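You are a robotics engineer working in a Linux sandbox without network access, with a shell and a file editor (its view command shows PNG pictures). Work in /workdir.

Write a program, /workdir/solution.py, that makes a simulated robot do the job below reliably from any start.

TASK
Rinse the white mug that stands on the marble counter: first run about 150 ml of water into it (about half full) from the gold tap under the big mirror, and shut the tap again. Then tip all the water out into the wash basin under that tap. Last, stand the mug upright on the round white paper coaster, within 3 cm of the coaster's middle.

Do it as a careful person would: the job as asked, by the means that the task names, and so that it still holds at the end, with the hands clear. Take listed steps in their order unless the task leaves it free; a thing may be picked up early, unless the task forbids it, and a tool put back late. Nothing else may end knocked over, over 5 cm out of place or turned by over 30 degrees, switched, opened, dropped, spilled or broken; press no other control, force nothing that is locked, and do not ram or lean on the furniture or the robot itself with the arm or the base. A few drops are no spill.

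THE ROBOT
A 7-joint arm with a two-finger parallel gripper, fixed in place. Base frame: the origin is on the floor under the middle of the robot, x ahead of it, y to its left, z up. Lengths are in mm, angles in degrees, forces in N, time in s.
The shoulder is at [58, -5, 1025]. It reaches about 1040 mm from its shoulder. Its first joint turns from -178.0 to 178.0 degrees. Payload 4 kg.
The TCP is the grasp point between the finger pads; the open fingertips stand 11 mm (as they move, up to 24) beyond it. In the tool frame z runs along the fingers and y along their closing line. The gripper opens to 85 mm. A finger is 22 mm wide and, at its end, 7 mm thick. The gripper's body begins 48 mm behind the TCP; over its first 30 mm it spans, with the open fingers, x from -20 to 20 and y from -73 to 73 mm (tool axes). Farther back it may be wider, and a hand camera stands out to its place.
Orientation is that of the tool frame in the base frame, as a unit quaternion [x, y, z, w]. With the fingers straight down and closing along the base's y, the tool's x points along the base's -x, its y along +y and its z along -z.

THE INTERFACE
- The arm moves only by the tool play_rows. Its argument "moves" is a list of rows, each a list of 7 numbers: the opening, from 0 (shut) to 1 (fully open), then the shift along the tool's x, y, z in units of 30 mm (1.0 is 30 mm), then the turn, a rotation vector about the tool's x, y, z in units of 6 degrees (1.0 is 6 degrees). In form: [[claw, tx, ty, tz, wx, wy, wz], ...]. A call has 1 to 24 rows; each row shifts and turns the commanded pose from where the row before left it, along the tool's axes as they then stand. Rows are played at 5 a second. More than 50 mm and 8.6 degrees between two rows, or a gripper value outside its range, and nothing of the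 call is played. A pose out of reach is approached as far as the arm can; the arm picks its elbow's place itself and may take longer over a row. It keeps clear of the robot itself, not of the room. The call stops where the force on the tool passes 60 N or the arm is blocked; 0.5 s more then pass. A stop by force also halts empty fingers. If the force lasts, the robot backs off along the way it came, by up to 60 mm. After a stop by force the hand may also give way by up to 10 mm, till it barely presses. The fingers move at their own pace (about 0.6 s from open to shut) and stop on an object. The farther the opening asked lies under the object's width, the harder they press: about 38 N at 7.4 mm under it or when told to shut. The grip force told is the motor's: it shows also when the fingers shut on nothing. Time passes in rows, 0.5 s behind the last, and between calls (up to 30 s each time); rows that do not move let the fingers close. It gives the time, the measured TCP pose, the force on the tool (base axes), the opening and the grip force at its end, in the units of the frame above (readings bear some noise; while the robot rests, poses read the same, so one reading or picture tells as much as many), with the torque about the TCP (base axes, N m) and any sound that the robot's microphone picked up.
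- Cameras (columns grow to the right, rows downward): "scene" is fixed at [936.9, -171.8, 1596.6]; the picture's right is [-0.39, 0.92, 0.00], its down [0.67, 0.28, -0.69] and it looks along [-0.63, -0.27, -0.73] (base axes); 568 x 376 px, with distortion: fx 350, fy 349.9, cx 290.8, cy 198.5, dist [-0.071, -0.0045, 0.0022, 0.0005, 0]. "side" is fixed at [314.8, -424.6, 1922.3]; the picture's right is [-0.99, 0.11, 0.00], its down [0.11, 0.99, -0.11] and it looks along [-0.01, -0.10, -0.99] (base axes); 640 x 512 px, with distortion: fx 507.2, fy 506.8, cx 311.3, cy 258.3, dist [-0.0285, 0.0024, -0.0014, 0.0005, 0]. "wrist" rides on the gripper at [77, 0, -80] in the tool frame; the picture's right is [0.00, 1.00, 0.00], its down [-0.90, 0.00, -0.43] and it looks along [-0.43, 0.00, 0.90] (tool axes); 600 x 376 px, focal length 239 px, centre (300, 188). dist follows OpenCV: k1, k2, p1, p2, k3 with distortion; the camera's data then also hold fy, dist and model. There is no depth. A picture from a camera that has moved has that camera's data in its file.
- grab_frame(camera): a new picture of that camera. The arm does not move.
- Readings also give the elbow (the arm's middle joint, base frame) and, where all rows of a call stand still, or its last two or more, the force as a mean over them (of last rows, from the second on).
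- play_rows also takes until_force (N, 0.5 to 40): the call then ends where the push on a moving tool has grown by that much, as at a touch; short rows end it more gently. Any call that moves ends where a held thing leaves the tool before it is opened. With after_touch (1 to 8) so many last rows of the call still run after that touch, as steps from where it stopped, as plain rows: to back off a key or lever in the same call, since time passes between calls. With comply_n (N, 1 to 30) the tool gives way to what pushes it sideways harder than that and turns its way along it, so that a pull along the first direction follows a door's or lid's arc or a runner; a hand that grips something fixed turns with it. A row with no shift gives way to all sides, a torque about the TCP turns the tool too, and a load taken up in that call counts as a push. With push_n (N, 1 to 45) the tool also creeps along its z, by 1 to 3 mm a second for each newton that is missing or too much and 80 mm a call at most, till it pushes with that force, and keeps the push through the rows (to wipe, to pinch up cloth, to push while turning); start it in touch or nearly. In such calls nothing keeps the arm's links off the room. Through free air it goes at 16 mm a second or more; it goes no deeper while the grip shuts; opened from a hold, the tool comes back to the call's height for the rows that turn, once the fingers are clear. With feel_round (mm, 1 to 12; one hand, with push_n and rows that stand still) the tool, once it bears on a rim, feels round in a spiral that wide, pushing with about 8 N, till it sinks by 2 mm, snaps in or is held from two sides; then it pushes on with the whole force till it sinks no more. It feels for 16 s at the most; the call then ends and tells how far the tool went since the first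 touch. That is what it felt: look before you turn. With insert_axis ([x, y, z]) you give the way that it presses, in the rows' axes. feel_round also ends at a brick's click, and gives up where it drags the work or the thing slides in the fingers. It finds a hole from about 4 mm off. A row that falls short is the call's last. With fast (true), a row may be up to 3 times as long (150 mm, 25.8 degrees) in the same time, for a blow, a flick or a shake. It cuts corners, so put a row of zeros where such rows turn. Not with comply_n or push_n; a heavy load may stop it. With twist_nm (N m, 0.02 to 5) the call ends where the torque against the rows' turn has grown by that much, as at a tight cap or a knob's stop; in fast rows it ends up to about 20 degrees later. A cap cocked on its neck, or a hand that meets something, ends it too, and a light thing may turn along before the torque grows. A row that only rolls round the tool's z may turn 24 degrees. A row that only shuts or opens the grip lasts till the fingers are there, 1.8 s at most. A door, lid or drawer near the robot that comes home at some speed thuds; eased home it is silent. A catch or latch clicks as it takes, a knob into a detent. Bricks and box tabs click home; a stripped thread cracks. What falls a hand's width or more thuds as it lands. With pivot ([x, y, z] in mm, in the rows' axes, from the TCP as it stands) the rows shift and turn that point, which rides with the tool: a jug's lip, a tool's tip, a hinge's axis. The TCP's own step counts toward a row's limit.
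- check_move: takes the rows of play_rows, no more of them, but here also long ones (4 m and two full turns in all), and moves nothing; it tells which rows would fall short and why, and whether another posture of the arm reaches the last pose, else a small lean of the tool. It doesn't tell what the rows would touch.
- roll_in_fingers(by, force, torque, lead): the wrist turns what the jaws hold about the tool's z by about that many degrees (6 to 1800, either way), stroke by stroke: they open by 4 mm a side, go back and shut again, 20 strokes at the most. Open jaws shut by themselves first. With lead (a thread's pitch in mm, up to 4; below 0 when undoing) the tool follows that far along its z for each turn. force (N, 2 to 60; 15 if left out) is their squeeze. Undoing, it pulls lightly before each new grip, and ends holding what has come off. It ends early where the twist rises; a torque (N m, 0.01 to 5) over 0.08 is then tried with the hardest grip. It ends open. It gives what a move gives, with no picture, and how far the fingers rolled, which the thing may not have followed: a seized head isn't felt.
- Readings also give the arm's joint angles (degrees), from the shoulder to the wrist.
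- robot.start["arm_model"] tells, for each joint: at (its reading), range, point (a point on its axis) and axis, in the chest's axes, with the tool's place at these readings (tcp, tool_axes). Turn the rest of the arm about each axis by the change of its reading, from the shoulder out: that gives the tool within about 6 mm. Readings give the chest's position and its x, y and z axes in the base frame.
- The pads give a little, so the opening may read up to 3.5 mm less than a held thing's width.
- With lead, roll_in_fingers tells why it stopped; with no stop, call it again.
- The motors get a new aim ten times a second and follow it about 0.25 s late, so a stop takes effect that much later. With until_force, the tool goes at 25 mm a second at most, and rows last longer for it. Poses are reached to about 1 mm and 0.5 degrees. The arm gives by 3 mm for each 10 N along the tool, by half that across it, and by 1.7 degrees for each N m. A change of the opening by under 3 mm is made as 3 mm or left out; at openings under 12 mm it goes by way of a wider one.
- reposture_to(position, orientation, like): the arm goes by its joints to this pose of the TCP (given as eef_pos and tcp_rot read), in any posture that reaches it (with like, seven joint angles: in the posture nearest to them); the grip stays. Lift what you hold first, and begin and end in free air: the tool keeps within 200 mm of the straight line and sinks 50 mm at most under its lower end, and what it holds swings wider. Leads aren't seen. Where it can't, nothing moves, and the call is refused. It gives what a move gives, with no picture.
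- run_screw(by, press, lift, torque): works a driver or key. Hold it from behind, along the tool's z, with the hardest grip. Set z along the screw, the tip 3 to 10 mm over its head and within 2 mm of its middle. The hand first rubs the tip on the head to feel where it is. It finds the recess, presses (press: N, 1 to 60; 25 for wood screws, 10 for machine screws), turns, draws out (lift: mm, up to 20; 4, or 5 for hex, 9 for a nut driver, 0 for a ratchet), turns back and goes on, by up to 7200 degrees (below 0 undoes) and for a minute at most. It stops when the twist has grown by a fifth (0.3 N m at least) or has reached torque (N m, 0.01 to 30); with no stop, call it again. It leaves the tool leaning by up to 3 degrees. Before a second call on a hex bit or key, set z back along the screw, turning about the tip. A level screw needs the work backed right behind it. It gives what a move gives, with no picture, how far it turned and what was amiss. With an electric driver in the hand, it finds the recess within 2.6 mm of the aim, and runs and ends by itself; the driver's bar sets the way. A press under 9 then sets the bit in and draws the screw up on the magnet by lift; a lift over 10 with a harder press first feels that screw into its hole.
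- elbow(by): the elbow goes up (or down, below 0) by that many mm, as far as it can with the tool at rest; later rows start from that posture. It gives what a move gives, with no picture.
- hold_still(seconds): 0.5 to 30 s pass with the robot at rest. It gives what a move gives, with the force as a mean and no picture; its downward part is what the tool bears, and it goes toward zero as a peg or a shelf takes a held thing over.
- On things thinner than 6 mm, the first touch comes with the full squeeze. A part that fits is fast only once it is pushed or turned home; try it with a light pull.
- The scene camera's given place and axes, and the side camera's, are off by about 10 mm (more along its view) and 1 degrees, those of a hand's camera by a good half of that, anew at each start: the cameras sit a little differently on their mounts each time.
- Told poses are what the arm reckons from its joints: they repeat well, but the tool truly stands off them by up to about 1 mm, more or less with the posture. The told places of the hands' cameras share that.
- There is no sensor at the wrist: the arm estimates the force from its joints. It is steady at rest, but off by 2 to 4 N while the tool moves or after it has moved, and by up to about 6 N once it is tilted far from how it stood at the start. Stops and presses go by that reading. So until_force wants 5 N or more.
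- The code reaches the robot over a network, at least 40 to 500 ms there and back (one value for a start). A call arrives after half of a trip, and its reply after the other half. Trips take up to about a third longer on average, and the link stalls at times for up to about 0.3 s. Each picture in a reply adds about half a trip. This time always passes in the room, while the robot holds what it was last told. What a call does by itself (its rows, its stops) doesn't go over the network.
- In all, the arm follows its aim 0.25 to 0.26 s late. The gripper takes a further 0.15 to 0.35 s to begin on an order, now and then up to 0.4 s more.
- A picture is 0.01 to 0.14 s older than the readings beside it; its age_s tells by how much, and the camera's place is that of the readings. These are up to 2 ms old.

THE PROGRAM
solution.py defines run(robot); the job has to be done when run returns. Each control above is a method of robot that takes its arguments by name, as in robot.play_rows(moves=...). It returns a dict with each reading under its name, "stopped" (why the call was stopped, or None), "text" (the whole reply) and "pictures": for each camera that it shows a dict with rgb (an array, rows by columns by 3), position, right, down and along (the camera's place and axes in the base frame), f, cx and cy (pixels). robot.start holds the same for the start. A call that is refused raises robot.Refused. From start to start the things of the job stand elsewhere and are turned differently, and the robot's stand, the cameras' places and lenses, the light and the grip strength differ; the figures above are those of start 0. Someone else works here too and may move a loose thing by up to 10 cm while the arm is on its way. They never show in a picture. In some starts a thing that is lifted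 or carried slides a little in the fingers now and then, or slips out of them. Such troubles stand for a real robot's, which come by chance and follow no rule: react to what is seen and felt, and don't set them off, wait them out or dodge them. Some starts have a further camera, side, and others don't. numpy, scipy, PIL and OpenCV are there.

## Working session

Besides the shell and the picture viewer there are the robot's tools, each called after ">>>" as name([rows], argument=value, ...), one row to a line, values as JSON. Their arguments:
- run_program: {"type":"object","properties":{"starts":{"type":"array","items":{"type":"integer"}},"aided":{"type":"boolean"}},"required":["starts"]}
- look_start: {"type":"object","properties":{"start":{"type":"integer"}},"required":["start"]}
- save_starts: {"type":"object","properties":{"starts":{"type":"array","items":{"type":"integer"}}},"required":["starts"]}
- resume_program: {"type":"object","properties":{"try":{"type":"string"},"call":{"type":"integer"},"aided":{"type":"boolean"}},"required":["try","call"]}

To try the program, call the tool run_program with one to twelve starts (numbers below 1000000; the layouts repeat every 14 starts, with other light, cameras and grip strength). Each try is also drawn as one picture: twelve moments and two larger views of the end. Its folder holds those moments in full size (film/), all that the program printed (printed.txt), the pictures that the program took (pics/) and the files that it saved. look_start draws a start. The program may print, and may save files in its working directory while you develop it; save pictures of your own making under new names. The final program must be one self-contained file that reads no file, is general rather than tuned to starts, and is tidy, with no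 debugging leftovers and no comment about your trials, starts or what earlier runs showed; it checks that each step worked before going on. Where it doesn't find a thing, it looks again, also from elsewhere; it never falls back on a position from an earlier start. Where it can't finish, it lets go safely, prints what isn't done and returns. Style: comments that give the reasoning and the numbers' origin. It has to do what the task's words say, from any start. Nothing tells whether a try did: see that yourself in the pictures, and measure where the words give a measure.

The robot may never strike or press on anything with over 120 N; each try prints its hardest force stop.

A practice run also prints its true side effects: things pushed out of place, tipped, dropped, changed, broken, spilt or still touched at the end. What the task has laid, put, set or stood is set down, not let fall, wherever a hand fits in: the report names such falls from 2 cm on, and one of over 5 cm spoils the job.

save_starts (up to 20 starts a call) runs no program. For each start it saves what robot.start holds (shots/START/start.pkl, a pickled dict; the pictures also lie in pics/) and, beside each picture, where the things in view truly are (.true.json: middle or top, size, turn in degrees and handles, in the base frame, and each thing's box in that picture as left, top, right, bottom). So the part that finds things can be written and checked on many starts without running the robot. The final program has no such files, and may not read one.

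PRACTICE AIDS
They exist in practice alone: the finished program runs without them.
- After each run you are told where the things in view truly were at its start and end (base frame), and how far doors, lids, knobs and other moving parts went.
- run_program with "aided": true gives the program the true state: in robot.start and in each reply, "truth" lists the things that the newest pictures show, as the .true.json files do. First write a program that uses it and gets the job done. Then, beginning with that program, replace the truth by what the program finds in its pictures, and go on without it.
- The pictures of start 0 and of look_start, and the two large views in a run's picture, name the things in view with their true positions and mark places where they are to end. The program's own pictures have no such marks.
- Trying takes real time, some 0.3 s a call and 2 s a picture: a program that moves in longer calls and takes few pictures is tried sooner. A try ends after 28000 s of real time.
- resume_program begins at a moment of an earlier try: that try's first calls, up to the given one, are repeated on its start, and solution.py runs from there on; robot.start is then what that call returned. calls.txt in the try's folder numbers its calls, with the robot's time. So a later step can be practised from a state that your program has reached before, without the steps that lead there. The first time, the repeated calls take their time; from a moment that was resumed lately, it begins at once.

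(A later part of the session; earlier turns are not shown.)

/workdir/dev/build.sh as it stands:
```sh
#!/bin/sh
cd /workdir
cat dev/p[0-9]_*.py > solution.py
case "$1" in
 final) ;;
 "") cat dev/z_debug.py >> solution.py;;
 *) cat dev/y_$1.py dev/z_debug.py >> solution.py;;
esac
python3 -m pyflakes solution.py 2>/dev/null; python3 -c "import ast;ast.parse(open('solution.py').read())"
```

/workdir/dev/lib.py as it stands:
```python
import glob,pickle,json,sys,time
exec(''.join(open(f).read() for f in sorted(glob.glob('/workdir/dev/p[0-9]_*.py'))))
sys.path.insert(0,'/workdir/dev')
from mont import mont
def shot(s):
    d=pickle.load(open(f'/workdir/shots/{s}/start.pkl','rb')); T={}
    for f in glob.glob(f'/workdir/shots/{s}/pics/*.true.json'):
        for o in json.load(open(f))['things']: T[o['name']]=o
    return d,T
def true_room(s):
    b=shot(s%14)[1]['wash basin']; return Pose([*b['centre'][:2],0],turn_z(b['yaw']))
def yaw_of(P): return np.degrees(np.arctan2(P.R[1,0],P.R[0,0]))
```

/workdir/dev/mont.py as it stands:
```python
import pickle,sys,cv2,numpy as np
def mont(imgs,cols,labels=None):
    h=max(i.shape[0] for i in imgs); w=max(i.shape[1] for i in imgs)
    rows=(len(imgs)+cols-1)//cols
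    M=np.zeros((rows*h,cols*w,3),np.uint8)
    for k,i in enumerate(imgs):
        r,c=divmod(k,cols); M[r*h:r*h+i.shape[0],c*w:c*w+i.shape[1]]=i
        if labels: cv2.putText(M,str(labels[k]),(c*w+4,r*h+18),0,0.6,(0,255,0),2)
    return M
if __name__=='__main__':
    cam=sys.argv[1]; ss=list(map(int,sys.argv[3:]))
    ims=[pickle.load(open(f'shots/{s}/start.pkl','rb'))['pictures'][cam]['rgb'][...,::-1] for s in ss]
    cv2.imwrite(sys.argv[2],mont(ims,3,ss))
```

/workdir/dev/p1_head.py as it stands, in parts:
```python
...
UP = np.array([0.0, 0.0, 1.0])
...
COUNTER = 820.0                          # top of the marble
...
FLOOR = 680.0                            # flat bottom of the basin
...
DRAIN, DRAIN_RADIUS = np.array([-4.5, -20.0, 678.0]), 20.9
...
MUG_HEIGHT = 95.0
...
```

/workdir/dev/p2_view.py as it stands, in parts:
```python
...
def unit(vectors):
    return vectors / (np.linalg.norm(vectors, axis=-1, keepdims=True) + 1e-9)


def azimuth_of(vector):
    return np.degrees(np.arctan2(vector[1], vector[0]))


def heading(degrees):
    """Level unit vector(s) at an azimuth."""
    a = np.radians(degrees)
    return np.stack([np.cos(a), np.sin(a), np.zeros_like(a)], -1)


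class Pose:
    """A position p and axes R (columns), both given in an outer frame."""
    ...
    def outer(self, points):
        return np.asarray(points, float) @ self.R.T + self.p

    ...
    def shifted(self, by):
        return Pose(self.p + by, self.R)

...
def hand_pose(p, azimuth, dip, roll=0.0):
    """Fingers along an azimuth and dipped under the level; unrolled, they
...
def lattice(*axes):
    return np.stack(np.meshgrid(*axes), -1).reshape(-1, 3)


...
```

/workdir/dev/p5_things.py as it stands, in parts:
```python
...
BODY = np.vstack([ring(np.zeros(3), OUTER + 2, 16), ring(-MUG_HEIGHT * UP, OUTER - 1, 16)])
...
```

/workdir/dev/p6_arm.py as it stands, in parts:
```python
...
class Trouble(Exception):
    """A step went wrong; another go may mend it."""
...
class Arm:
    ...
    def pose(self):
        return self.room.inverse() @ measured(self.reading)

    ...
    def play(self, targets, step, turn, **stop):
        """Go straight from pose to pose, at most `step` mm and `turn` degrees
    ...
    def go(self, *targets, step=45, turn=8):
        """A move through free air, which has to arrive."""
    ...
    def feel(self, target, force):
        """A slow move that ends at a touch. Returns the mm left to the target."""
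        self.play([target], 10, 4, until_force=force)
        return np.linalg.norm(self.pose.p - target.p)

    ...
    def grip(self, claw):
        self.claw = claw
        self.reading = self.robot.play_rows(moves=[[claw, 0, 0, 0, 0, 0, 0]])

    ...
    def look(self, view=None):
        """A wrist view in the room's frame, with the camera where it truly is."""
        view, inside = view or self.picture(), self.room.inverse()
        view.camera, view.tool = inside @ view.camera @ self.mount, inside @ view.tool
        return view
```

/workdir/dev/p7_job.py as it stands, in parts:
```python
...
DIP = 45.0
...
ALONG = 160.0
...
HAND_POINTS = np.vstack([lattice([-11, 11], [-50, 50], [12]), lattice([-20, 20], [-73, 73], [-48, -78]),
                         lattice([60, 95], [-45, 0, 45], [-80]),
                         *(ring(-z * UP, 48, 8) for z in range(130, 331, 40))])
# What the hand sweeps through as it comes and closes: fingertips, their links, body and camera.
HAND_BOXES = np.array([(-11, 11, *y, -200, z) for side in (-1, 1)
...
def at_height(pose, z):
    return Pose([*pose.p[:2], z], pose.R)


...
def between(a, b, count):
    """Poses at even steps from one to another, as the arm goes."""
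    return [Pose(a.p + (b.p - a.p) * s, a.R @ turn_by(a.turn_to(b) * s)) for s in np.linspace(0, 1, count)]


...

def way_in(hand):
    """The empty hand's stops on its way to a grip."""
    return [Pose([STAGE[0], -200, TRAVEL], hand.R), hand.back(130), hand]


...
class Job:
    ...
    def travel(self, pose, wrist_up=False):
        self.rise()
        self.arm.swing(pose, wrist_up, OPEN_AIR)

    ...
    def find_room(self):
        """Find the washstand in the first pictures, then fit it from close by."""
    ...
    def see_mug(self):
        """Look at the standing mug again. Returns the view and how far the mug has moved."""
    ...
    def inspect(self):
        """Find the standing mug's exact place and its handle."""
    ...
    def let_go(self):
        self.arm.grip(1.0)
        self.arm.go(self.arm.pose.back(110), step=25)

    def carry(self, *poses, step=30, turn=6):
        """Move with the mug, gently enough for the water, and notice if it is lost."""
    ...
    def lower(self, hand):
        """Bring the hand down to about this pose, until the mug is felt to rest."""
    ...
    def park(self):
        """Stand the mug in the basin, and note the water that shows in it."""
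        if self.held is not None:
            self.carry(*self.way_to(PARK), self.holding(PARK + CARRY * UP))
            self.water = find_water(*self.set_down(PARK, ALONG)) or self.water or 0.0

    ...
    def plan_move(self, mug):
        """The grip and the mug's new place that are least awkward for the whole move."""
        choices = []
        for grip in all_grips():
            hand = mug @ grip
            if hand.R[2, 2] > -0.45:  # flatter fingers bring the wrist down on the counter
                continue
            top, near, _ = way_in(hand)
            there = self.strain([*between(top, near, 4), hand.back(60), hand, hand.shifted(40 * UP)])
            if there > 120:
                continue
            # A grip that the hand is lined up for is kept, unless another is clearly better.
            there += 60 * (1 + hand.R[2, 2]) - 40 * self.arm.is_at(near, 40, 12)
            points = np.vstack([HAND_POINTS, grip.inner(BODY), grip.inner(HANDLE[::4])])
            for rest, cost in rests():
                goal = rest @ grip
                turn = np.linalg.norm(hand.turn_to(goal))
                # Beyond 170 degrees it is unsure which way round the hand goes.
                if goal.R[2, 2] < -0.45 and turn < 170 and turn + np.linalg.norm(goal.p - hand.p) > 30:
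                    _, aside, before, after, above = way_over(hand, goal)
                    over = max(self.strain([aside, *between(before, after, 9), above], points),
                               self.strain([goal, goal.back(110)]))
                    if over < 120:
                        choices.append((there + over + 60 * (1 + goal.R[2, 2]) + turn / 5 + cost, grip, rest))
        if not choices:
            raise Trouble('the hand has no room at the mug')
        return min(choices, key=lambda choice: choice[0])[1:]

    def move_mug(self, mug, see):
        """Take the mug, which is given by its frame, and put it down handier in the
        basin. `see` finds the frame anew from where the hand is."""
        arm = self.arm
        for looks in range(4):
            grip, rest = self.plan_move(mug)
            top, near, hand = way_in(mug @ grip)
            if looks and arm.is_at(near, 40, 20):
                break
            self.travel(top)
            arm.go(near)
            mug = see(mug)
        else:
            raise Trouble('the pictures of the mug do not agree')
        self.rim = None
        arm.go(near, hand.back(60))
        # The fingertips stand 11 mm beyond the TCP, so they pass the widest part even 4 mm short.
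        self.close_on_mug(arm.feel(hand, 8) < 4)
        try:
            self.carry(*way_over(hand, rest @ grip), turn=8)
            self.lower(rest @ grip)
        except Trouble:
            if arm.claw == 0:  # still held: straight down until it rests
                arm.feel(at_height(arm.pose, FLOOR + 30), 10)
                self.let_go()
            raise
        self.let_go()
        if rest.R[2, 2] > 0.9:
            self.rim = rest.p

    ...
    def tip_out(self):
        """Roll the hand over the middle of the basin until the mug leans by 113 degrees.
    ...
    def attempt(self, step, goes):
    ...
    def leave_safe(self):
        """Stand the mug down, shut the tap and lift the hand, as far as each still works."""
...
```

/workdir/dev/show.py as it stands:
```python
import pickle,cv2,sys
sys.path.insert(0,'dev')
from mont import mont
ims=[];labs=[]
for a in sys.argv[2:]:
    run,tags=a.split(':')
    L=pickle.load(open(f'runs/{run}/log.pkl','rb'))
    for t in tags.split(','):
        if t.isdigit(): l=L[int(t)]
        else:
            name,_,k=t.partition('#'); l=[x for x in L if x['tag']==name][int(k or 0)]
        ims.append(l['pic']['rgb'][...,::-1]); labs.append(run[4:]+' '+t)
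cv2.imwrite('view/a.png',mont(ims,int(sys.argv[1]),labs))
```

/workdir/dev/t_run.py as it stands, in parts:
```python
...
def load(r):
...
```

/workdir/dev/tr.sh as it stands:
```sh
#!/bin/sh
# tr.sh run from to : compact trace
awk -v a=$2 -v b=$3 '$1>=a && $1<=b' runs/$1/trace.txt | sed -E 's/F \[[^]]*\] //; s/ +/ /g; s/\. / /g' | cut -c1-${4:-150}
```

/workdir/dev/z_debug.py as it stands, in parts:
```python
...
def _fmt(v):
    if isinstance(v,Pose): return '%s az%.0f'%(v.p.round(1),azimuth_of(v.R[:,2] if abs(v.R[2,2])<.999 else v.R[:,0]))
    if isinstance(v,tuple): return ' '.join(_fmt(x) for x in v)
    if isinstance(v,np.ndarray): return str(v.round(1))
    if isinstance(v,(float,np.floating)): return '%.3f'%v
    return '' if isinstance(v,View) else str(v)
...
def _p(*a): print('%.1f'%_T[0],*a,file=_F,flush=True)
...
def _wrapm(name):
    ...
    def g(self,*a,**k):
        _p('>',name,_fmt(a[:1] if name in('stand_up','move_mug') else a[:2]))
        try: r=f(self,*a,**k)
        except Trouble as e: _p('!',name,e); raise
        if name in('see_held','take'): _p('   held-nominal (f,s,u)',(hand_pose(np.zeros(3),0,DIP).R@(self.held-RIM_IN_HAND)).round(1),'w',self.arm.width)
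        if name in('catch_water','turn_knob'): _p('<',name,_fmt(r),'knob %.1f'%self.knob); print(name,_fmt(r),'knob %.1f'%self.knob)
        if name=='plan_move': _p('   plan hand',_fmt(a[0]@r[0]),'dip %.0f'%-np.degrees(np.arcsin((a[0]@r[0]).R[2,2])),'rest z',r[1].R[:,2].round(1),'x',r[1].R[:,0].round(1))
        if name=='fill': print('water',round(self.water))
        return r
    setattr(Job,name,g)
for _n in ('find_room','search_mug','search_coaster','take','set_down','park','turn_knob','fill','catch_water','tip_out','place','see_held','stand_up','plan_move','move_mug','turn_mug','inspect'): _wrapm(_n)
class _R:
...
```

```bash
cd /workdir && python3 - <<'E'
p='dev/p7_job.py'; s=open(p).read()
old='''# What the hand sweeps through as it comes'''
new='''# Shut, the fingertips stand 24 mm beyond the TCP, and the fingers widen toward their links.
SHUT_POINTS = np.vstack([lattice([-11, 11], [-8, 8], [24]), lattice([-18, 18], [-40, 40], [-20]), HAND_POINTS[4:]])
# What the hand sweeps through as it comes'''
assert old in s; s=s.replace(old,new)

old='''def way_in(hand):'''
new='''def strokes(mug, goal):
    """Ways for the shut fingers to come down behind the mug and push it toward a place: each
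    is the hand's three stops, and a cost. Failing room behind it, they hook it or bear on its top."""
    middle, body = mug.outer(-MUG_HEIGHT / 2 * UP), mug.outer(BODY)
    length = np.clip(np.linalg.norm((goal - middle)[:2]), 45, 80)
    for aside in (0, -40, 40, -80, 80):
        way = heading(azimuth_of(goal - middle) + aside)
        back = ((middle - body) @ way).max()
        # The plug must not be pushed shut, so the mug is not moved toward it from close by.
        before, after = (np.linalg.norm((middle + by * way - DRAIN)[:2]) for by in (0, length))
        if after < min(before + 20, 75):
            continue
        for behind, cost in ((back + 18, 0), (back + 2, 40), (0, 120)):
            tip = np.array([*(middle - behind * way)[:2], body[:, 2].max() - 30])
            stroke = (length + abs(behind - back) + 10 * (behind == 0)) * way
            for azimuth in range(0, 360, 30):
                for dip in (50, 70, 85):
                    hand = hand_pose(tip, azimuth, dip).back(24)
                    yield [hand.shifted(60 * UP), hand, hand.shifted(stroke)], cost + abs(aside) + (85 - dip) / 2


def way_in(hand):'''
assert old in s; s=s.replace(old,new)

old='''        if not choices:
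            raise Trouble('the hand has no room at the mug')
        return min(choices, key=lambda choice: choice[0])[1:]
'''
new='''        return min(choices, key=lambda choice: choice[0])[1:] if choices else None

    def plan_push(self, mug):
        """The hand's stops for the least awkward push of the mug toward the middle of its ground."""
        goal = np.array([np.clip(mug.p[0], -80, 80), -125, FLOOR] if mug.p[2] < COUNTER else [-420, -190, COUNTER])
        best, least = None, np.inf
        for (above, down, end), cost in sorted(strokes(mug, goal), key=lambda stroke: stroke[1]):
            if cost < least:
                top, near, _ = way_in(above)
                strain = self.strain([*between(top, near, 4), above, down, end, end.shifted(60 * UP)], SHUT_POINTS)
                if strain < 120 and strain + cost < least:
                    best, least = (top, near, above, down, end), strain + cost
        if best is None:
            raise Trouble('the hand has no room at the mug')
        return best

    def push_mug(self, mug):
        """Push a mug that no grip can take away from the walls; it has to be found anew then."""
        arm = self.arm
        top, near, above, down, end = self.plan_push(mug)
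        self.rim = self.water = None
        self.travel(top)
        arm.grip(0.0)
        try:
            arm.go(near, above)
            arm.feel(down, 6)
            arm.feel(arm.pose.shifted(end.p - down.p), 12)  # the mug slides at about 3 N
        finally:
            arm.go(at_height(arm.pose, above.p[2]), near)
            arm.grip(1.0)
        raise Trouble('the mug had to be pushed clear')
'''
assert old in s; s=s.replace(old,new)

old='''            grip, rest = self.plan_move(mug)
'''
new='''            grip, rest = self.plan_move(mug) or self.push_mug(mug)
'''
assert old in s; s=s.replace(old,new)
open(p,'w').write(s)
E
cat > dev/t_push.py <<'E'
from lib import *
class R: 
    start=shot(0)[0]
G=pickle.load(open(f'gaps{sys.argv[1]}.pkl','rb'))
for s,k,p,Rm in sorted(G,key=lambda g:g[1]):
    m=Pose(p,Rm); job=Job(R); job.arm.room=true_room(s); mid=m.outer([0,0,-47.5])
    print(s,k,mid.round()[:2],'ax',round(azimuth_of(Rm[:,2])),'h',round(azimuth_of(Rm[:,0])),end=': ')
    for n in range(4):
        t=time.time()
        try: top,near,above,down,end=job.plan_push(m)
        except Trouble: print('NO PUSH'); break
        d=end.p-down.p; tip=down.back(-24).p; mid=m.outer([0,0,-47.5]); back=((mid-m.outer(BODY))@unit(d)).max(); behind=(mid-tip)@unit(d)
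        print('[dir %.0f gap %.0f az %.0f dip %.0f %.1fs]'%(azimuth_of(d),behind-back,azimuth_of(down.R[:,2]),-np.degrees(np.arcsin(down.R[2,2])),time.time()-t),end=' ')
        m=m.shifted(unit(d)*min(np.linalg.norm(d)-abs(behind-back),80))
        if job.plan_move(m): print('ok'); break
    else: print('STILL')
E
cd dev; python3 t_push.py 1 > /tmp/a1 & python3 t_push.py 2 > /tmp/a2; wait; cat /tmp/a1 /tmp/a2
```

```text
12 down [-176. -189.] ax -14 h 76: [dir -6 gap 2 az -150 dip 50 0.7s] ok
9 lying [-173. -146.] ax -85 h 5: [dir 13 gap 2 az 180 dip 50 0.4s] ok
5 lying [-158.  -46.] ax 68 h -22: [dir -45 gap 18 az 150 dip 50 0.3s] ok
5 lying [  86. -168.] ax -176 h 94: [dir 178 gap 18 az 60 dip 85 0.2s] ok
9 lying [ 79. -19.] ax 110 h 20: [dir -99 gap 2 az 120 dip 50 0.3s] ok
3 lying [-192.  -66.] ax 83 h -7: [dir -68 gap 2 az 150 dip 50 0.4s] [dir 10 gap 2 az 180 dip 70 0.1s] ok
3 lying [ 96. -10.] ax -168 h -78: [dir -112 gap -59 az 120 dip 85 0.3s] ok
5 tilt [-27.   4.] ax 134 h -22: [dir -96 gap -53 az 30 dip 50 0.8s] ok
5 up [-188. -186.] ax 0 h -13: [dir 30 gap -42 az -150 dip 50 1.2s] ok
1 up [-185. -192.] ax 0 h 16: [dir 33 gap -42 az -150 dip 50 0.9s] ok
7 down [-193. -169.] ax -14 h 76: [dir 21 gap -41 az -150 dip 70 0.7s] ok
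13 down [-160. -142.] ax -174 h -84: [dir 12 gap 18 az 180 dip 50 0.1s] [dir 12 gap 18 az 0 dip 85 0.0s] [dir -90 gap 18 az 30 dip 85 0.1s] [dir 90 gap 2 az -90 dip 85 0.1s] STILL
6 lying [-178.    6.] ax 161 h -109: [dir -13 gap -52 az 120 dip 70 0.8s] ok
9 lying [73.  2.] ax 21 h -69: [dir -87 gap -55 az 120 dip 70 0.4s] ok
5 lying [  46. -175.] ax -12 h 78: [dir 16 gap 18 az 90 dip 85 0.1s] ok
0 lying [-183.  -53.] ax 102 h 12: [dir -35 gap -63 az 0 dip 85 0.4s] ok
2 lying [-189. -132.] ax -80 h 10: [dir 4 gap -44 az 180 dip 85 0.4s] ok
5 lying [-106.   -1.] ax 39 h -51: [dir -73 gap -57 az 60 dip 70 0.3s] ok
7 lying [-174. -135.] ax -99 h -9: [dir -74 gap 18 az 180 dip 85 0.3s] ok
9 lying [-159.  -29.] ax -113 h -23: [dir -10 gap 2 az 150 dip 50 0.4s] ok
3 lying [-167.  -16.] ax 39 h -51: [dir -51 gap -42 az 150 dip 70 0.6s] ok
4 lying [-21.  -2.] ax -162 h -72: [dir 170 gap 18 az 150 dip 50 0.7s] [dir -82 gap -46 az 60 dip 70 0.3s] ok
5 lying [-149. -168.] ax 150 h 60: [dir 32 gap -59 az 90 dip 85 0.5s] ok
8 lying [-178. -119.] ax -97 h -7: [dir -83 gap 18 az 0 dip 85 0.3s] [dir 79 gap -50 az -120 dip 70 0.7s] ok
```

```bash
cd /workdir && python3 - <<'E'
p='dev/p7_job.py'; s=open(p).read()
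s=s.replace("stroke = (length + abs(behind - back) + 10 * (behind == 0)) * way","stroke = (length + max(behind - back, 0)) * way")
old='''            arm.feel(arm.pose.shifted(end.p - down.p), 12)  # the mug slides at about 3 N
'''
new='''            pressed = arm.pose.shifted(-3 * UP)  # on the mug's top, the arm's give makes that 10 N
            arm.play([pressed, pressed.shifted(end.p - down.p)], 10, 4, until_force=20)
'''
assert old in s; s=s.replace(old,new)
s=s.replace("goal = np.array([np.clip(mug.p[0], -80, 80), -125, FLOOR] if mug.p[2] < COUNTER else [-420, -190, COUNTER])",
"x, _, z = mug.outer(-MUG_HEIGHT / 2 * UP)\n        goal = np.array([np.clip(x, -80, 80), -125, z] if z < COUNTER else [-420, -190, z])")
open(p,'w').write(s)
p='dev/z_debug.py'; s=open(p).read()
s=s.replace("if name=='plan_move': _p","if name=='plan_push': _p('   push down',_fmt(r[3]),'dip %.0f'%-np.degrees(np.arcsin(r[3].R[2,2])),'stroke',(r[4].p-r[3].p).round())\n        if name=='plan_move' and r: _p").replace("'plan_move','move_mug'","'plan_move','plan_push','move_mug'").replace("('stand_up','move_mug') else","('stand_up','move_mug','plan_push') else")
open(p,'w').write(s)
E
dev/build.sh
```

```text
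(no output)
```

>>> resume_program(try="023_start109", call=56, aided=true)

```text
start 109: the program ran to its end; ended at 904 s after 316 calls; force stops 0; side effects: mug tipped; picture: runs/024_start109/film.png
truly, at the start (base frame, mm): mug middle [668.0, -293.0, 867.0], turned 180.0 degrees; wash basin middle [221.0, -624.0, 601.0], turned 180.0 degrees; right coaster top [691.0, -579.0, 820.0], turned -156.0 degrees
truly, at the end (base frame, mm): mug middle [296.0, -507.0, 725.0], turned 144.0 degrees; wash basin middle [221.0, -624.0, 601.0], turned 180.0 degrees; right coaster top [691.0, -579.0, 820.0], turned -156.0 degrees
truly, parts that move: bamboo box drawer slides from 0 (shut) to 150 (open) mm: 0 at the start, 0 to 0 on the way, 0 at the end; basin tap knob turns from 0 (shut) to 90 (open) degrees: 0 at the start, 0 to 18.6 on the way, -0 at the end; wash basin stopper turns from 0 (shut) to 90 (open) degrees: 90 at the start, 90 to 90 on the way, 90 at the end; top supply drawer slides from 0 (shut) to 360 (open) mm: 0 at the start, 0 to 0 on the way, 0 at the end
Trying again, as the mug had to be pushed clear.
Trying again, as the mug had to be pushed clear.
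turn_knob True knob 19.6
Trying again, as the mug slipped out of the fingers.
turn_knob False knob 1.4
turn_knob True knob 19.2
catch_water 156.854 knob 19.2
turn_knob False knob 1.4
water 153
The mug holds about 153 ml and the tap is shut.
Trying again, as the coaster is not where it was.
Trying again, as the mug is not where it was.
Trying again, as the mug is not where it was.
Trying again, as the mug did not come between the fingers.
Trying again, as the mug is not where it was.
Stopping, as the mug is not where it was. Not done: stand the mug on the coaster.
t 903.8
```

```bash
cd /workdir; grep -E "push|TRUE #|find_body|!|plan hand" runs/024_start109/trace.txt | awk '$1<330' | sed -E 's/ +/ /g; s/\. / /g' | uniq -f3 | cut -c1-150 | head -50
```

```text
139.6 TRUE #0 mug [-109.6 -188.8 758.5] h82 tilt 89 centre [-107 -170 711.] handle [ -93 -123 687.]
148.8 TRUE #1 mug [-104.3 -183.3 758.5] h82 tilt 89 centre [-102 -164 711.] handle [ -87 -118 687.]
162.6 TRUE #4 mug [-104.6 -182.5 758.5] h82 tilt 89 centre [-102 -164 711.] handle [ -88 -117 687.]
174.8 find_body #7 [ -55.9 -184.3 725 ] az-7 ERR [1.4 2.1 2.4] axis 3 handle 116
174.8 > plan_push [ -55.9 -184.3 725 ] az-7
174.8 push down [-102.9 -180.5 760.5] az90 dip 85 stroke [23 53 0.]
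195.7 ! move_mug the mug had to be pushed clear
204.9 TRUE #8 mug [-102 -172.6 758.5] h84 tilt 89 centre [-100 -154 711.] handle [ -87 -107 687.]
217.1 find_body #11 [ -51.6 -174.8 725.9] az-6 ERR [3 0.8 2.6] axis 4 handle 117
217.1 > plan_push [ -51.6 -174.8 725.9] az-6
217.1 push down [-119.1 -210.3 760.2] az-90 dip 70 stroke [20 47 0.]
247.6 ! move_mug the mug had to be pushed clear
253.4 TRUE #12 mug [ -91.2 -128.7 758.5] h92 tilt 89 centre [ -92 -110 711.] handle [-86 -62 687.]
265.8 find_body #15 [ -43 -123.4 724.6] az2 ERR [0.9 1.3 2 ] axis 3 handle 117
265.8 plan hand [ -65.5 -124.4 727.4] az-178 dip 49 rest z [-0 0 1.] x [0.3 0.9 0 ]
275.8 TRUE #16 mug [ -91.2 -128.7 758.5] h92 tilt 89 centre [ -92 -110 711.] handle [-86 -62 687.]
275.8 find_body #16 [ -43.5 -123.5 720.2] az3 ERR [ 0.3 1 -0.5] axis 0 handle 117
275.8 plan hand [ -65.8 -124.5 723.9] az-177 dip 46 rest z [-0 0 1.] x [0.3 0.9 0 ]
```

View /workdir/runs/024_start109/film.png

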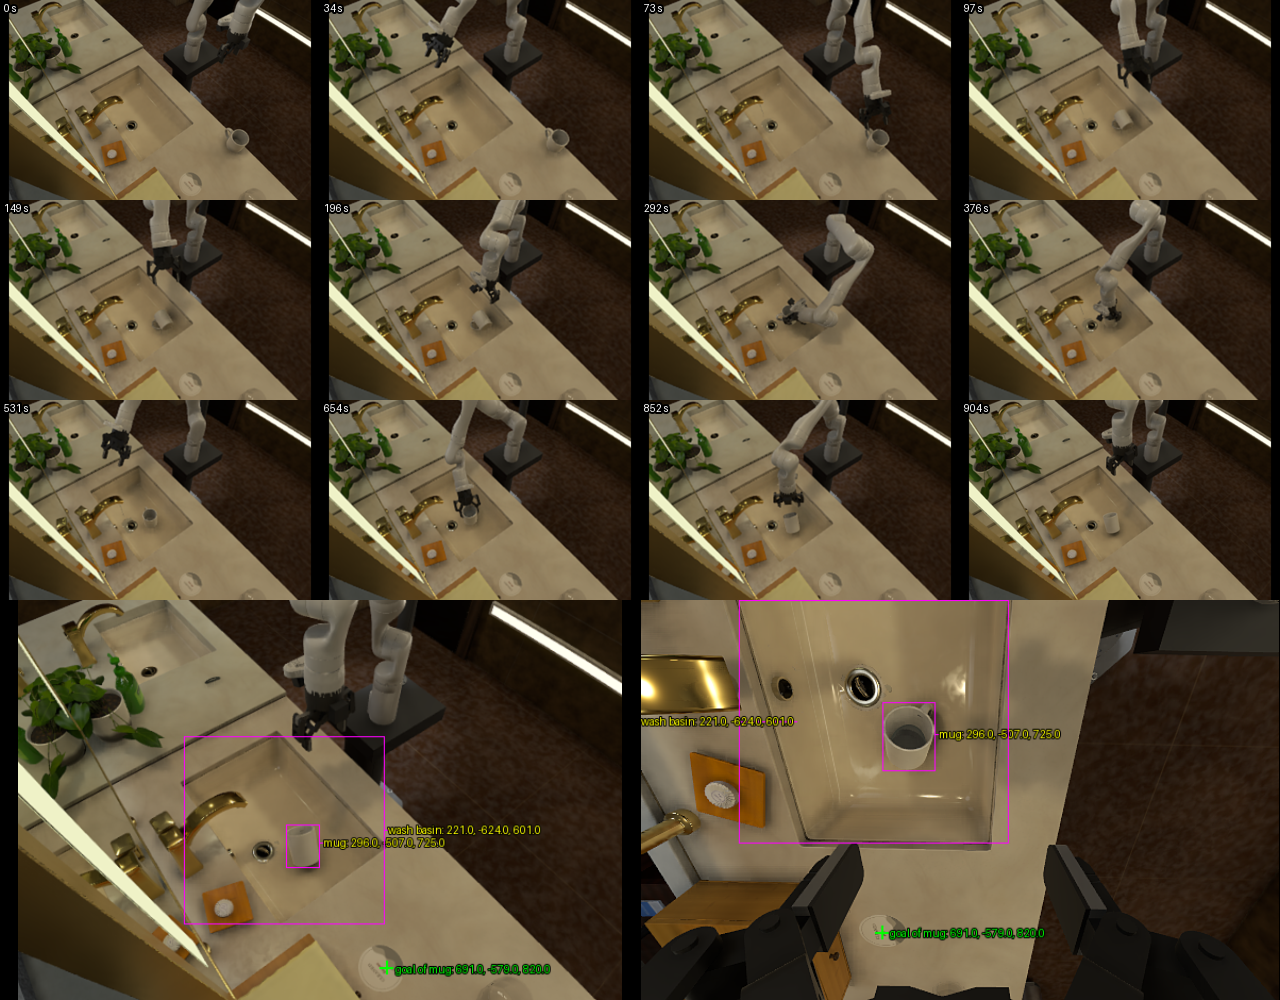

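```bash
cd /workdir && t=$(grep "> place" runs/024_start109/trace.txt | head -1 | cut -d' ' -f1); echo $t; sh dev/tr.sh 024_start109 $(python3 -c "print($t-5,$t+75)") 150 | grep -v "^[0-9.]* >" | head -75
```

```text
677.6
674.4 play_ 12 [ -57.8 -130.9 828 ] az161 w 79.2 22.0 q [-94, 46, -5, 112, 93, -43, -105] 
677.6 play_ 12 [ -57.9 -130.3 828 ] az160 w 79.2 22.3 q [-94, 44, -8, 112, 98, -36, -38] 
677.6 TRUE #48 mug [ -82 -119.3 843.5] h-37 tilt 41 centre [ -67 -131 796.] handle [ -30 -158 768.]
677.6 find_held_rim #48 [ -47.9 -134.8 850.5] 
677.6 held-nominal (f,s,u) [-13.9 0.8 -1.5] w 79.2
677.6 find_water #48 0.000 
677.6 held-nominal (f,s,u) [-13.9 0.8 -1.5] w 79.2
680.9 play_ 8 [-172.8 -135.3 884.6] az160 w 79.2 22.2 q [-80, 38, -10, 108, 100, -29, -56] 
683.3 play_ 8 [-295.3 -107.3 928.4] az160 w 79.2 22.7 q [-62, 40, -3, 91, 115, -29, -86] 
683.3 TRUE #49 mug [-320 -95.8 943.5] h-37 tilt 41 centre [-305 -107 896.] handle [-267 -134 868.]
683.3 find_held_rim #49 None 
683.3 held-nominal (f,s,u) [-13.9 0.8 -1.5] w 79.2
683.3 find_coaster #49 [-472 -44 820.] 
685.5 play_ 4 [-340.9 -91.1 928 ] az160 w 79.2 22.3 q [-57, 44, 1, 82, 119, -30, -95] 
685.5 TRUE #50 mug [-366 -79.8 943.5] h-37 tilt 41 centre [-351 -91 896.] handle [-313 -118 868.]
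685.5 find_held_rim #50 None 
685.5 held-nominal (f,s,u) [-13.9 0.8 -1.5] w 79.2
685.5 find_coaster #50 None 
685.5 ! place the coaster is not where it was
685.5 held-nominal (f,s,u) [-13.9 0.8 -1.5] w 79.2
688.6 play_ 8 [-160 -135.9 863.6] az160 w 79.2 22.3 q [-84, 40, -13, 109, 96, -28, -48] 
690.9 play_ 7 [ -65.3 -115.6 787.9] az160 w 79.2 22.2 q [-94, 50, -9, 109, 94, -34, -32] 
692.4 play_ 3 [ -65.4 -115.5 788 ] az160 w 79.2 22.3 q [-94, 50, -9, 109, 94, -34, -32] 
692.4 TRUE #51 mug [ -90 -104.3 803.5] h-37 tilt 41 centre [ -75 -116 756.] handle [ -37 -143 728.]
692.4 find_held_rim #51 None 
692.4 held-nominal (f,s,u) [-13.9 0.8 -1.5] w 79.2
694.6 play_ 4 [ -64.9 -116 764.6] az160 w 79.2 22.2 q [-95, 53, -11, 109, 91, -33, -27] 
696.2 play_ 2 [ -65.7 -115.2 757.1] az160 w 79.2 21.8 q [-95, 54, -11, 108, 89, -33, -25] stopped in row 2: the force on the tool changed by as much a
697.5 play_ 2 [ -65.2 -115.6 757.2] az160 w 79.2 21.7 q [-95, 54, -11, 108, 90, -33, -25] stopped in row 2: the force on the tool changed by as much a
698.9 play_ 2 [ -64.9 -115.2 757.1] az160 w 79.2 22.7 q [-95, 54, -11, 108, 90, -33, -25] stopped in row 2: the force on the tool changed by as much a
700.3 play_ 1 [ -65 -115 757.4] az160 w 85.1 0.2 q [-94, 54, -10, 108, 91, -33, -26] 
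702.6 play_ 7 [ 7.2 -141.1 836 ] az160 w 85.1 0.0 q [-100, 42, -5, 113, 106, -42, -38] 
702.6 find_water #51 0.000 
705.3 play_ 9 [ 5.1 -199 1100.4] az160 w 85.1 0.1 q [-95, 9, 3, 103, 132, -67, -83] 
708.0 repos 0 [-130.1 -169.8 1100 ] az155 w 85.1 0.0 q [-73, 12, 0, 94, 145, -51, -115] 
708.0 TRUE #52 mug [ -90.2 -105.6 772.5] h-36 tilt 41 centre [ -75 -117 725.] handle [ -36 -143 697.]
708.0 find_coaster #52 [-473 -43 820.] 
711.4 repos 0 [ 27.9 -149.4 1099.9] az160 w 85.1 0.1 q [-97, 15, 4, 95, 131, -70, -81] 
713.6 play_ 7 [ 27.6 -149.9 916 ] az160 w 85.1 0.0 q [-100, 31, 0, 112, 116, -51, -51] 
713.6 TRUE #53 mug [ -90.2 -105.6 772.5] h-36 tilt 41 centre [ -75 -117 725.] handle [ -36 -143 697.]
713.6 find_mug #53 [ -61.2 -118.5 775 ] 
713.6 find_handle #53 102.000 False ERR [ 25.7 -10.4 -9.4] axis 41 handle 125
716.2 play_ 5 [ 6.3 -175 915.9] az140 w 85.1 0.0 q [-98, 23, -7, 129, 85, -32, -40] 
716.2 TRUE #54 mug [ -90.2 -105.6 772.5] h-36 tilt 41 centre [ -75 -117 725.] handle [ -36 -143 697.]
716.2 find_mug #54 [ -62.3 -118.3 775 ] 
716.2 find_handle #54 126.000 False ERR [ 24.6 -10.3 -9.4] axis 41 handle 138
719.4 play_ 8 [ 25.7 -118.2 916.2] az-180 w 85.1 0.1 q [-99, 41, 1, 90, 130, -68, -53] 
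719.4 TRUE #55 mug [ -90.2 -105.6 772.5] h-36 tilt 41 centre [ -75 -117 725.] handle [ -36 -143 697.]
719.4 find_mug #55 [ -59.8 -120.9 775 ] 
719.4 find_handle #55 132.000 False ERR [ 27 -12.9 -9.4] axis 41 handle 140
721.9 play_ 5 [ 22.4 -151.4 916.4] az160 w 85.1 0.0 q [-100, 31, 0, 112, 115, -50, -50] 
721.9 TRUE #56 mug [ -90.2 -105.6 772.5] h-36 tilt 41 centre [ -75 -117 725.] handle [ -36 -143 697.]
721.9 find_mug #56 [ -60.3 -118.5 775 ] 
721.9 find_handle #56 177.000 False ERR [ 26.5 -10.5 -9.4] axis 41 handle 131
721.9 plan hand [ -60.3 -118.5 754.5] az-33 dip 90 rest z [0 0 1.] x [ 0.9 -0.5 0 ]
727.2 play_ 7 [ 22.1 -200.1 1100.8] az160 w 85.1 0.1 q [-96, 9, 6, 104, 130, -69, -78] 
736.3 repos 0 [ -55.6 -200.2 1100.4] az-33 w 85.1 0.1 q [-62, 22, 3, 68, -1, 89, -149] 
738.7 play_ 8 [ -59.9 -118.5 884.9] az-33 w 85.1 0.1 q [-64, 41, 4, 78, -3, 62, -144] 
738.7 TRUE #57 mug [ -90.2 -105.6 772.5] h-36 tilt 41 centre [ -75 -117 725.] handle [ -36 -143 697.]
738.7 find_mug #57 None 
738.7 ! move_mug the mug is not where it was
738.7 ! turn_mug the mug is not where it was
738.7 ! take the mug is not where it was
738.7 ! place the mug is not where it was
741.8 play_ 8 [ -59.7 -200.2 1099.9] az1 w 85.1 0.0 q [-65, 23, -3, 68, 1, 89, -117] 
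750.8 repos 0 [ 22.9 -148.4 1099.7] az160 w 85.1 0.0 q [-97, 15, 4, 96, 130, -69, -81] 
```

```bash
cd /workdir && sh dev/tr.sh 024_start109 650 678 150 | grep -v "^[0-9.]* >" | head -30; echo ...; awk '$1>738' runs/024_start109/trace.txt | grep -E "TRUE #|find_(mug|body|held|handle)|! (take|place)|plan hand" | sed -E 's/ +/ /g; s/\. / /g' | grep -v TRUE | cut -c1-110 | head -60; python3 dev/show.py 3 024_start109:47,48,49,53,55,57
```

```text
651.9 play_ 1 [ -53.7 -120.3 751.7] az162 w 77.3 24.6 q [-95, 55, -9, 108, 93, -35, -25] 
653.7 play_ 5 [ -53.4 -120.4 787.4] az162 w 77.3 24.6 q [-94, 50, -8, 109, 97, -37, -32] 
653.7 held-nominal (f,s,u) [-0.3 -0.2 -0.7] w 77.3
655.3 play_ 4 [ -57.7 -130.8 827.2] az160 w 77.3 25.0 q [-94, 44, -8, 112, 98, -36, -37] 
655.3 TRUE #47 mug [ -60.6 -130 850.5] h-21 tilt 0
655.3 find_held_rim #47 [ -59.4 -130.8 851.3] 
655.3 held-nominal (f,s,u) [-1.4 0.5 0.1] w 77.3
659.6 play_ 11 [ -58.4 -131.2 828.3] az160 w 80.4 24.3 q [-93, 44, -5, 113, 95, -40, -94] 
662.4 play_ 10 [ -57.7 -130.4 827.8] az160 w 80.4 24.3 q [-97, 48, -6, 114, 89, -46, -121] 
665.3 play_ 10 [ -57.9 -130.3 827.5] az160 w 79.2 22.5 q [-104, 56, -10, 114, 84, -55, -143] 
668.0 play_ 9 [ -57.8 -131 828.1] az160 w 79.2 22.1 q [-108, 61, -13, 114, 84, -60, -160] 
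671.2 hold_ 0 [ -57.8 -131 828.2] az160 w 79.2 22.4 q [-108, 61, -13, 114, 84, -60, -160] 
674.4 play_ 12 [ -57.8 -130.9 828 ] az161 w 79.2 22.0 q [-94, 46, -5, 112, 93, -43, -105] 
677.6 play_ 12 [ -57.9 -130.3 828 ] az160 w 79.2 22.3 q [-94, 44, -8, 112, 98, -36, -38] 
677.6 TRUE #48 mug [ -82 -119.3 843.5] h-37 tilt 41 centre [ -67 -131 796.] handle [ -30 -158 768.]
677.6 find_held_rim #48 [ -47.9 -134.8 850.5] 
677.6 held-nominal (f,s,u) [-13.9 0.8 -1.5] w 79.2
677.6 find_water #48 0.000 
677.6 held-nominal (f,s,u) [-13.9 0.8 -1.5] w 79.2
...
738.7 find_mug #57 None 
738.7 ! take the mug is not where it was
738.7 ! place the mug is not where it was
753.0 find_mug #58 [ -61.9 -118 775 ] 
753.0 find_handle #58 105.000 False ERR [ 24.9 -10 -9.4] axis 41 handle 127
755.5 find_mug #59 [ -59.2 -117.7 775 ] 
755.5 find_handle #59 180.000 False ERR [27.7 -9.7 -9.4] axis 41 handle 129
758.6 find_mug #60 [ -62.5 -117.6 775 ] 
758.6 find_handle #60 174.000 False ERR [24.4 -9.6 -9.4] axis 41 handle 132
761.1 find_mug #61 [ -62 -118 775.] 
761.1 find_handle #61 174.000 False ERR [ 24.8 -10 -9.4] axis 41 handle 132
761.1 plan hand [ -62 -118 754.5] az-36 dip 90 rest z [0 0 1.] x [ 0.9 -0.5 0 ]
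780.0 find_mug #62 None 
780.0 ! take the mug is not where it was
780.0 ! place the mug is not where it was
803.6 find_mug #63 [ -61.9 -118.2 775 ] 
803.6 find_handle #63 105.000 False ERR [ 24.9 -10.2 -9.4] axis 41 handle 127
806.2 find_mug #64 [ -61.2 -118.1 775 ] 
806.2 find_handle #64 129.000 False ERR [ 25.6 -10.1 -9.4] axis 41 handle 139
809.3 find_mug #65 [ -62.8 -117.3 775 ] 
809.3 find_handle #65 174.000 False ERR [24 -9.3 -9.4] axis 41 handle 132
811.7 find_mug #66 [ -61.8 -117.8 775 ] 
811.7 find_handle #66 0.000 False ERR [25 -9.8 -9.4] axis 41 handle 51
814.0 find_mug #67 [ -60.7 -118.2 775 ] 
815.9 find_mug #68 [ -62.9 -117.4 775 ] 
820.2 find_held_rim #69 None 
824.1 ! take the mug did not come between the fingers
824.1 ! place the mug did not come between the fingers
825.8 find_mug #70 [ -61.8 -118.1 775 ] 
825.8 find_handle #70 342.000 False ERR [ 25.1 -10 -9.4] axis 41 handle 42
828.3 find_mug #71 [ -59.3 -117.8 775 ] 
828.3 find_handle #71 339.000 False ERR [27.5 -9.8 -9.4] axis 41 handle 41
831.3 find_mug #72 [ -62 -117.5 775 ] 
831.3 find_handle #72 177.000 False ERR [24.8 -9.4 -9.4] axis 41 handle 131
833.9 find_mug #73 [ -62 -117.8 775 ] 
833.9 find_handle #73 174.000 False ERR [24.8 -9.7 -9.4] axis 41 handle 132
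833.9 plan hand [ -62 -117.8 754.5] az-36 dip 90 rest z [0 0 1.] x [ 0.9 -0.5 0 ]
852.4 find_mug #74 None 
852.4 ! take the mug is not where it was
852.4 ! place the mug is not where it was
867.7 find_mug #75 [ -61.9 -117.7 775 ] 
867.7 find_handle #75 105.000 False ERR [24.9 -9.6 -9.4] axis 41 handle 127
870.2 find_mug #76 [ -59.3 -117.5 775 ] 
870.2 find_handle #76 339.000 False ERR [27.5 -9.4 -9.4] axis 41 handle 41
873.3 find_mug #77 [ -60.4 -120 775 ] 
873.3 find_handle #77 129.000 False ERR [ 26.4 -12 -9.4] axis 41 handle 139
875.9 find_mug #78 [ -61.3 -118.3 775 ] 
875.9 find_handle #78 174.000 False ERR [ 25.5 -10.3 -9.4] axis 41 handle 132
875.9 plan hand [ -61.3 -118.3 754.5] az-36 dip 90 rest z [0 0 1.] x [ 0.9 -0.5 0 ]
900.8 find_mug #79 None 
900.8 ! take the mug is not where it was
900.8 ! place the mug is not where it was
```

View /workdir/view/a.png

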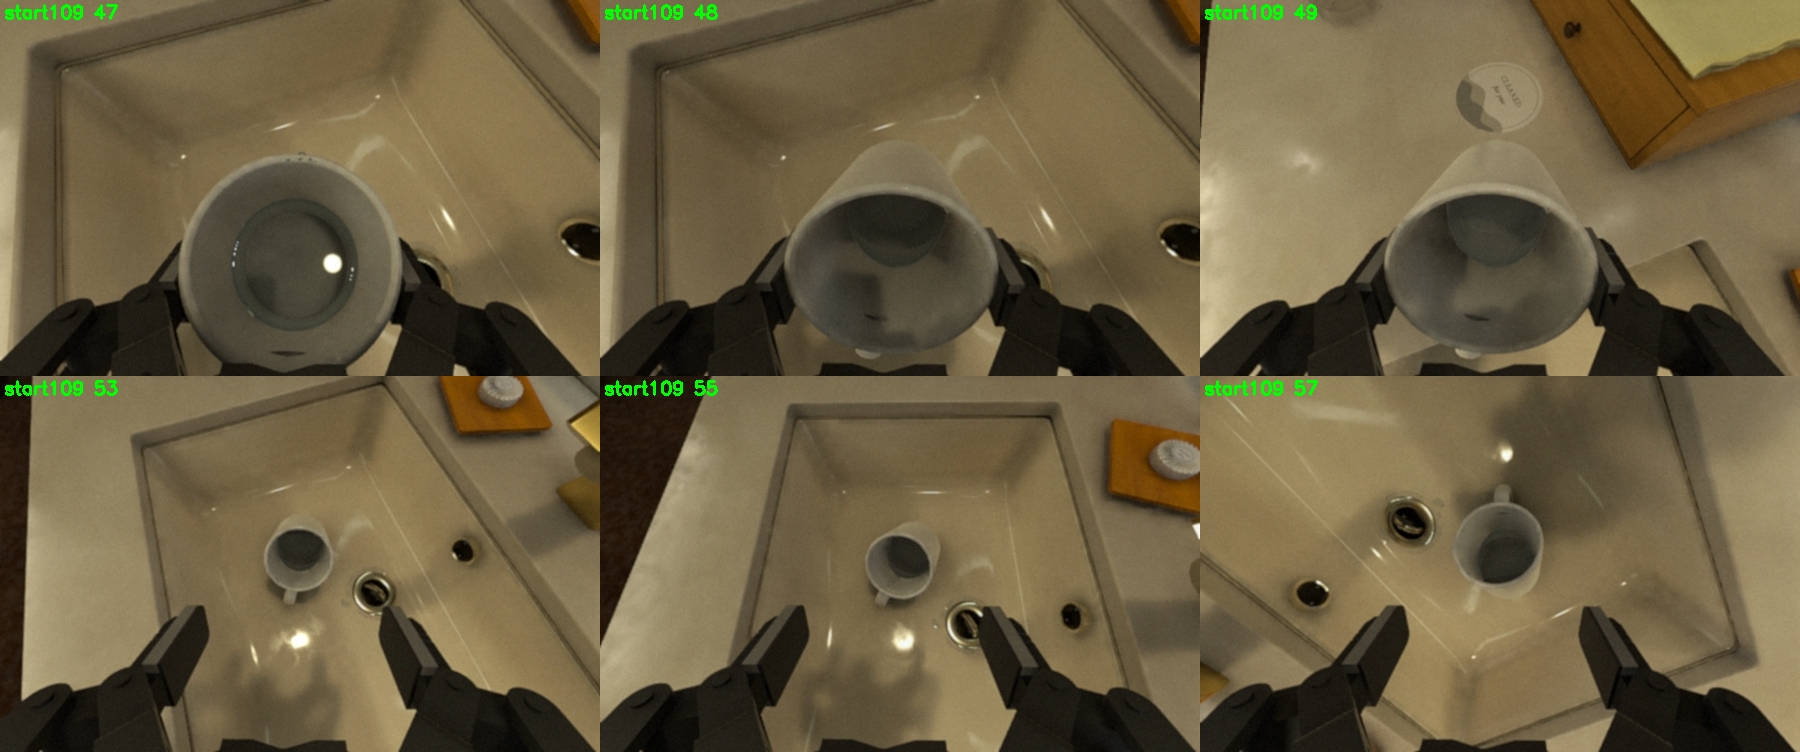

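```bash
cd /workdir
cat > dev/y_tilt.py <<'E'


# ======== practice harness: pictures of the mug gripped at other dips ========
def run(robot):
    import random
    job=Job(robot); arm=job.arm; job.find_room()
    rnd=random.Random(int(robot.start['eef_pos'][0]*10+robot.start['joint angles'][3]*100))
    def series(dips,counter):
        for dip in dips:
            job.inspect(); az=job.handle+180; rim=job.rim
            depth=rnd.choice((14,20,24,28)); f=rnd.uniform(-3,6)
            hand=hand_pose(rim-depth*UP-(3+f)*heading(az),az,dip)
            arm.go(hand.back(90)); arm.feel(hand,8); arm.grip(0.0)
            up=hand.shifted(60*UP); level=hand_pose(up.p,az,DIP)
            job.carry(up,level); arm.look()
            if counter:
                over=hand_pose([-300,-130,950],ALONG,DIP); mid=hand_pose([-150,-130,930],ALONG,DIP)
                job.carry(mid,over); arm.look(); job.carry(mid,level)
            job.carry(up); job.lower(hand); job.let_go()
    try:
        job.attempt(job.fill,5)
        series([rnd.uniform(30,38),rnd.uniform(52,62),rnd.uniform(65,85)],False)
        job.tip_out(); job.park()
        series([rnd.uniform(30,38),rnd.uniform(50,58),rnd.uniform(60,72),rnd.uniform(75,90)],True)
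    except Trouble as e: print('FAILED',e)
    job.leave_safe()
E
dev/build.sh tilt
```

```text
(no output)
```

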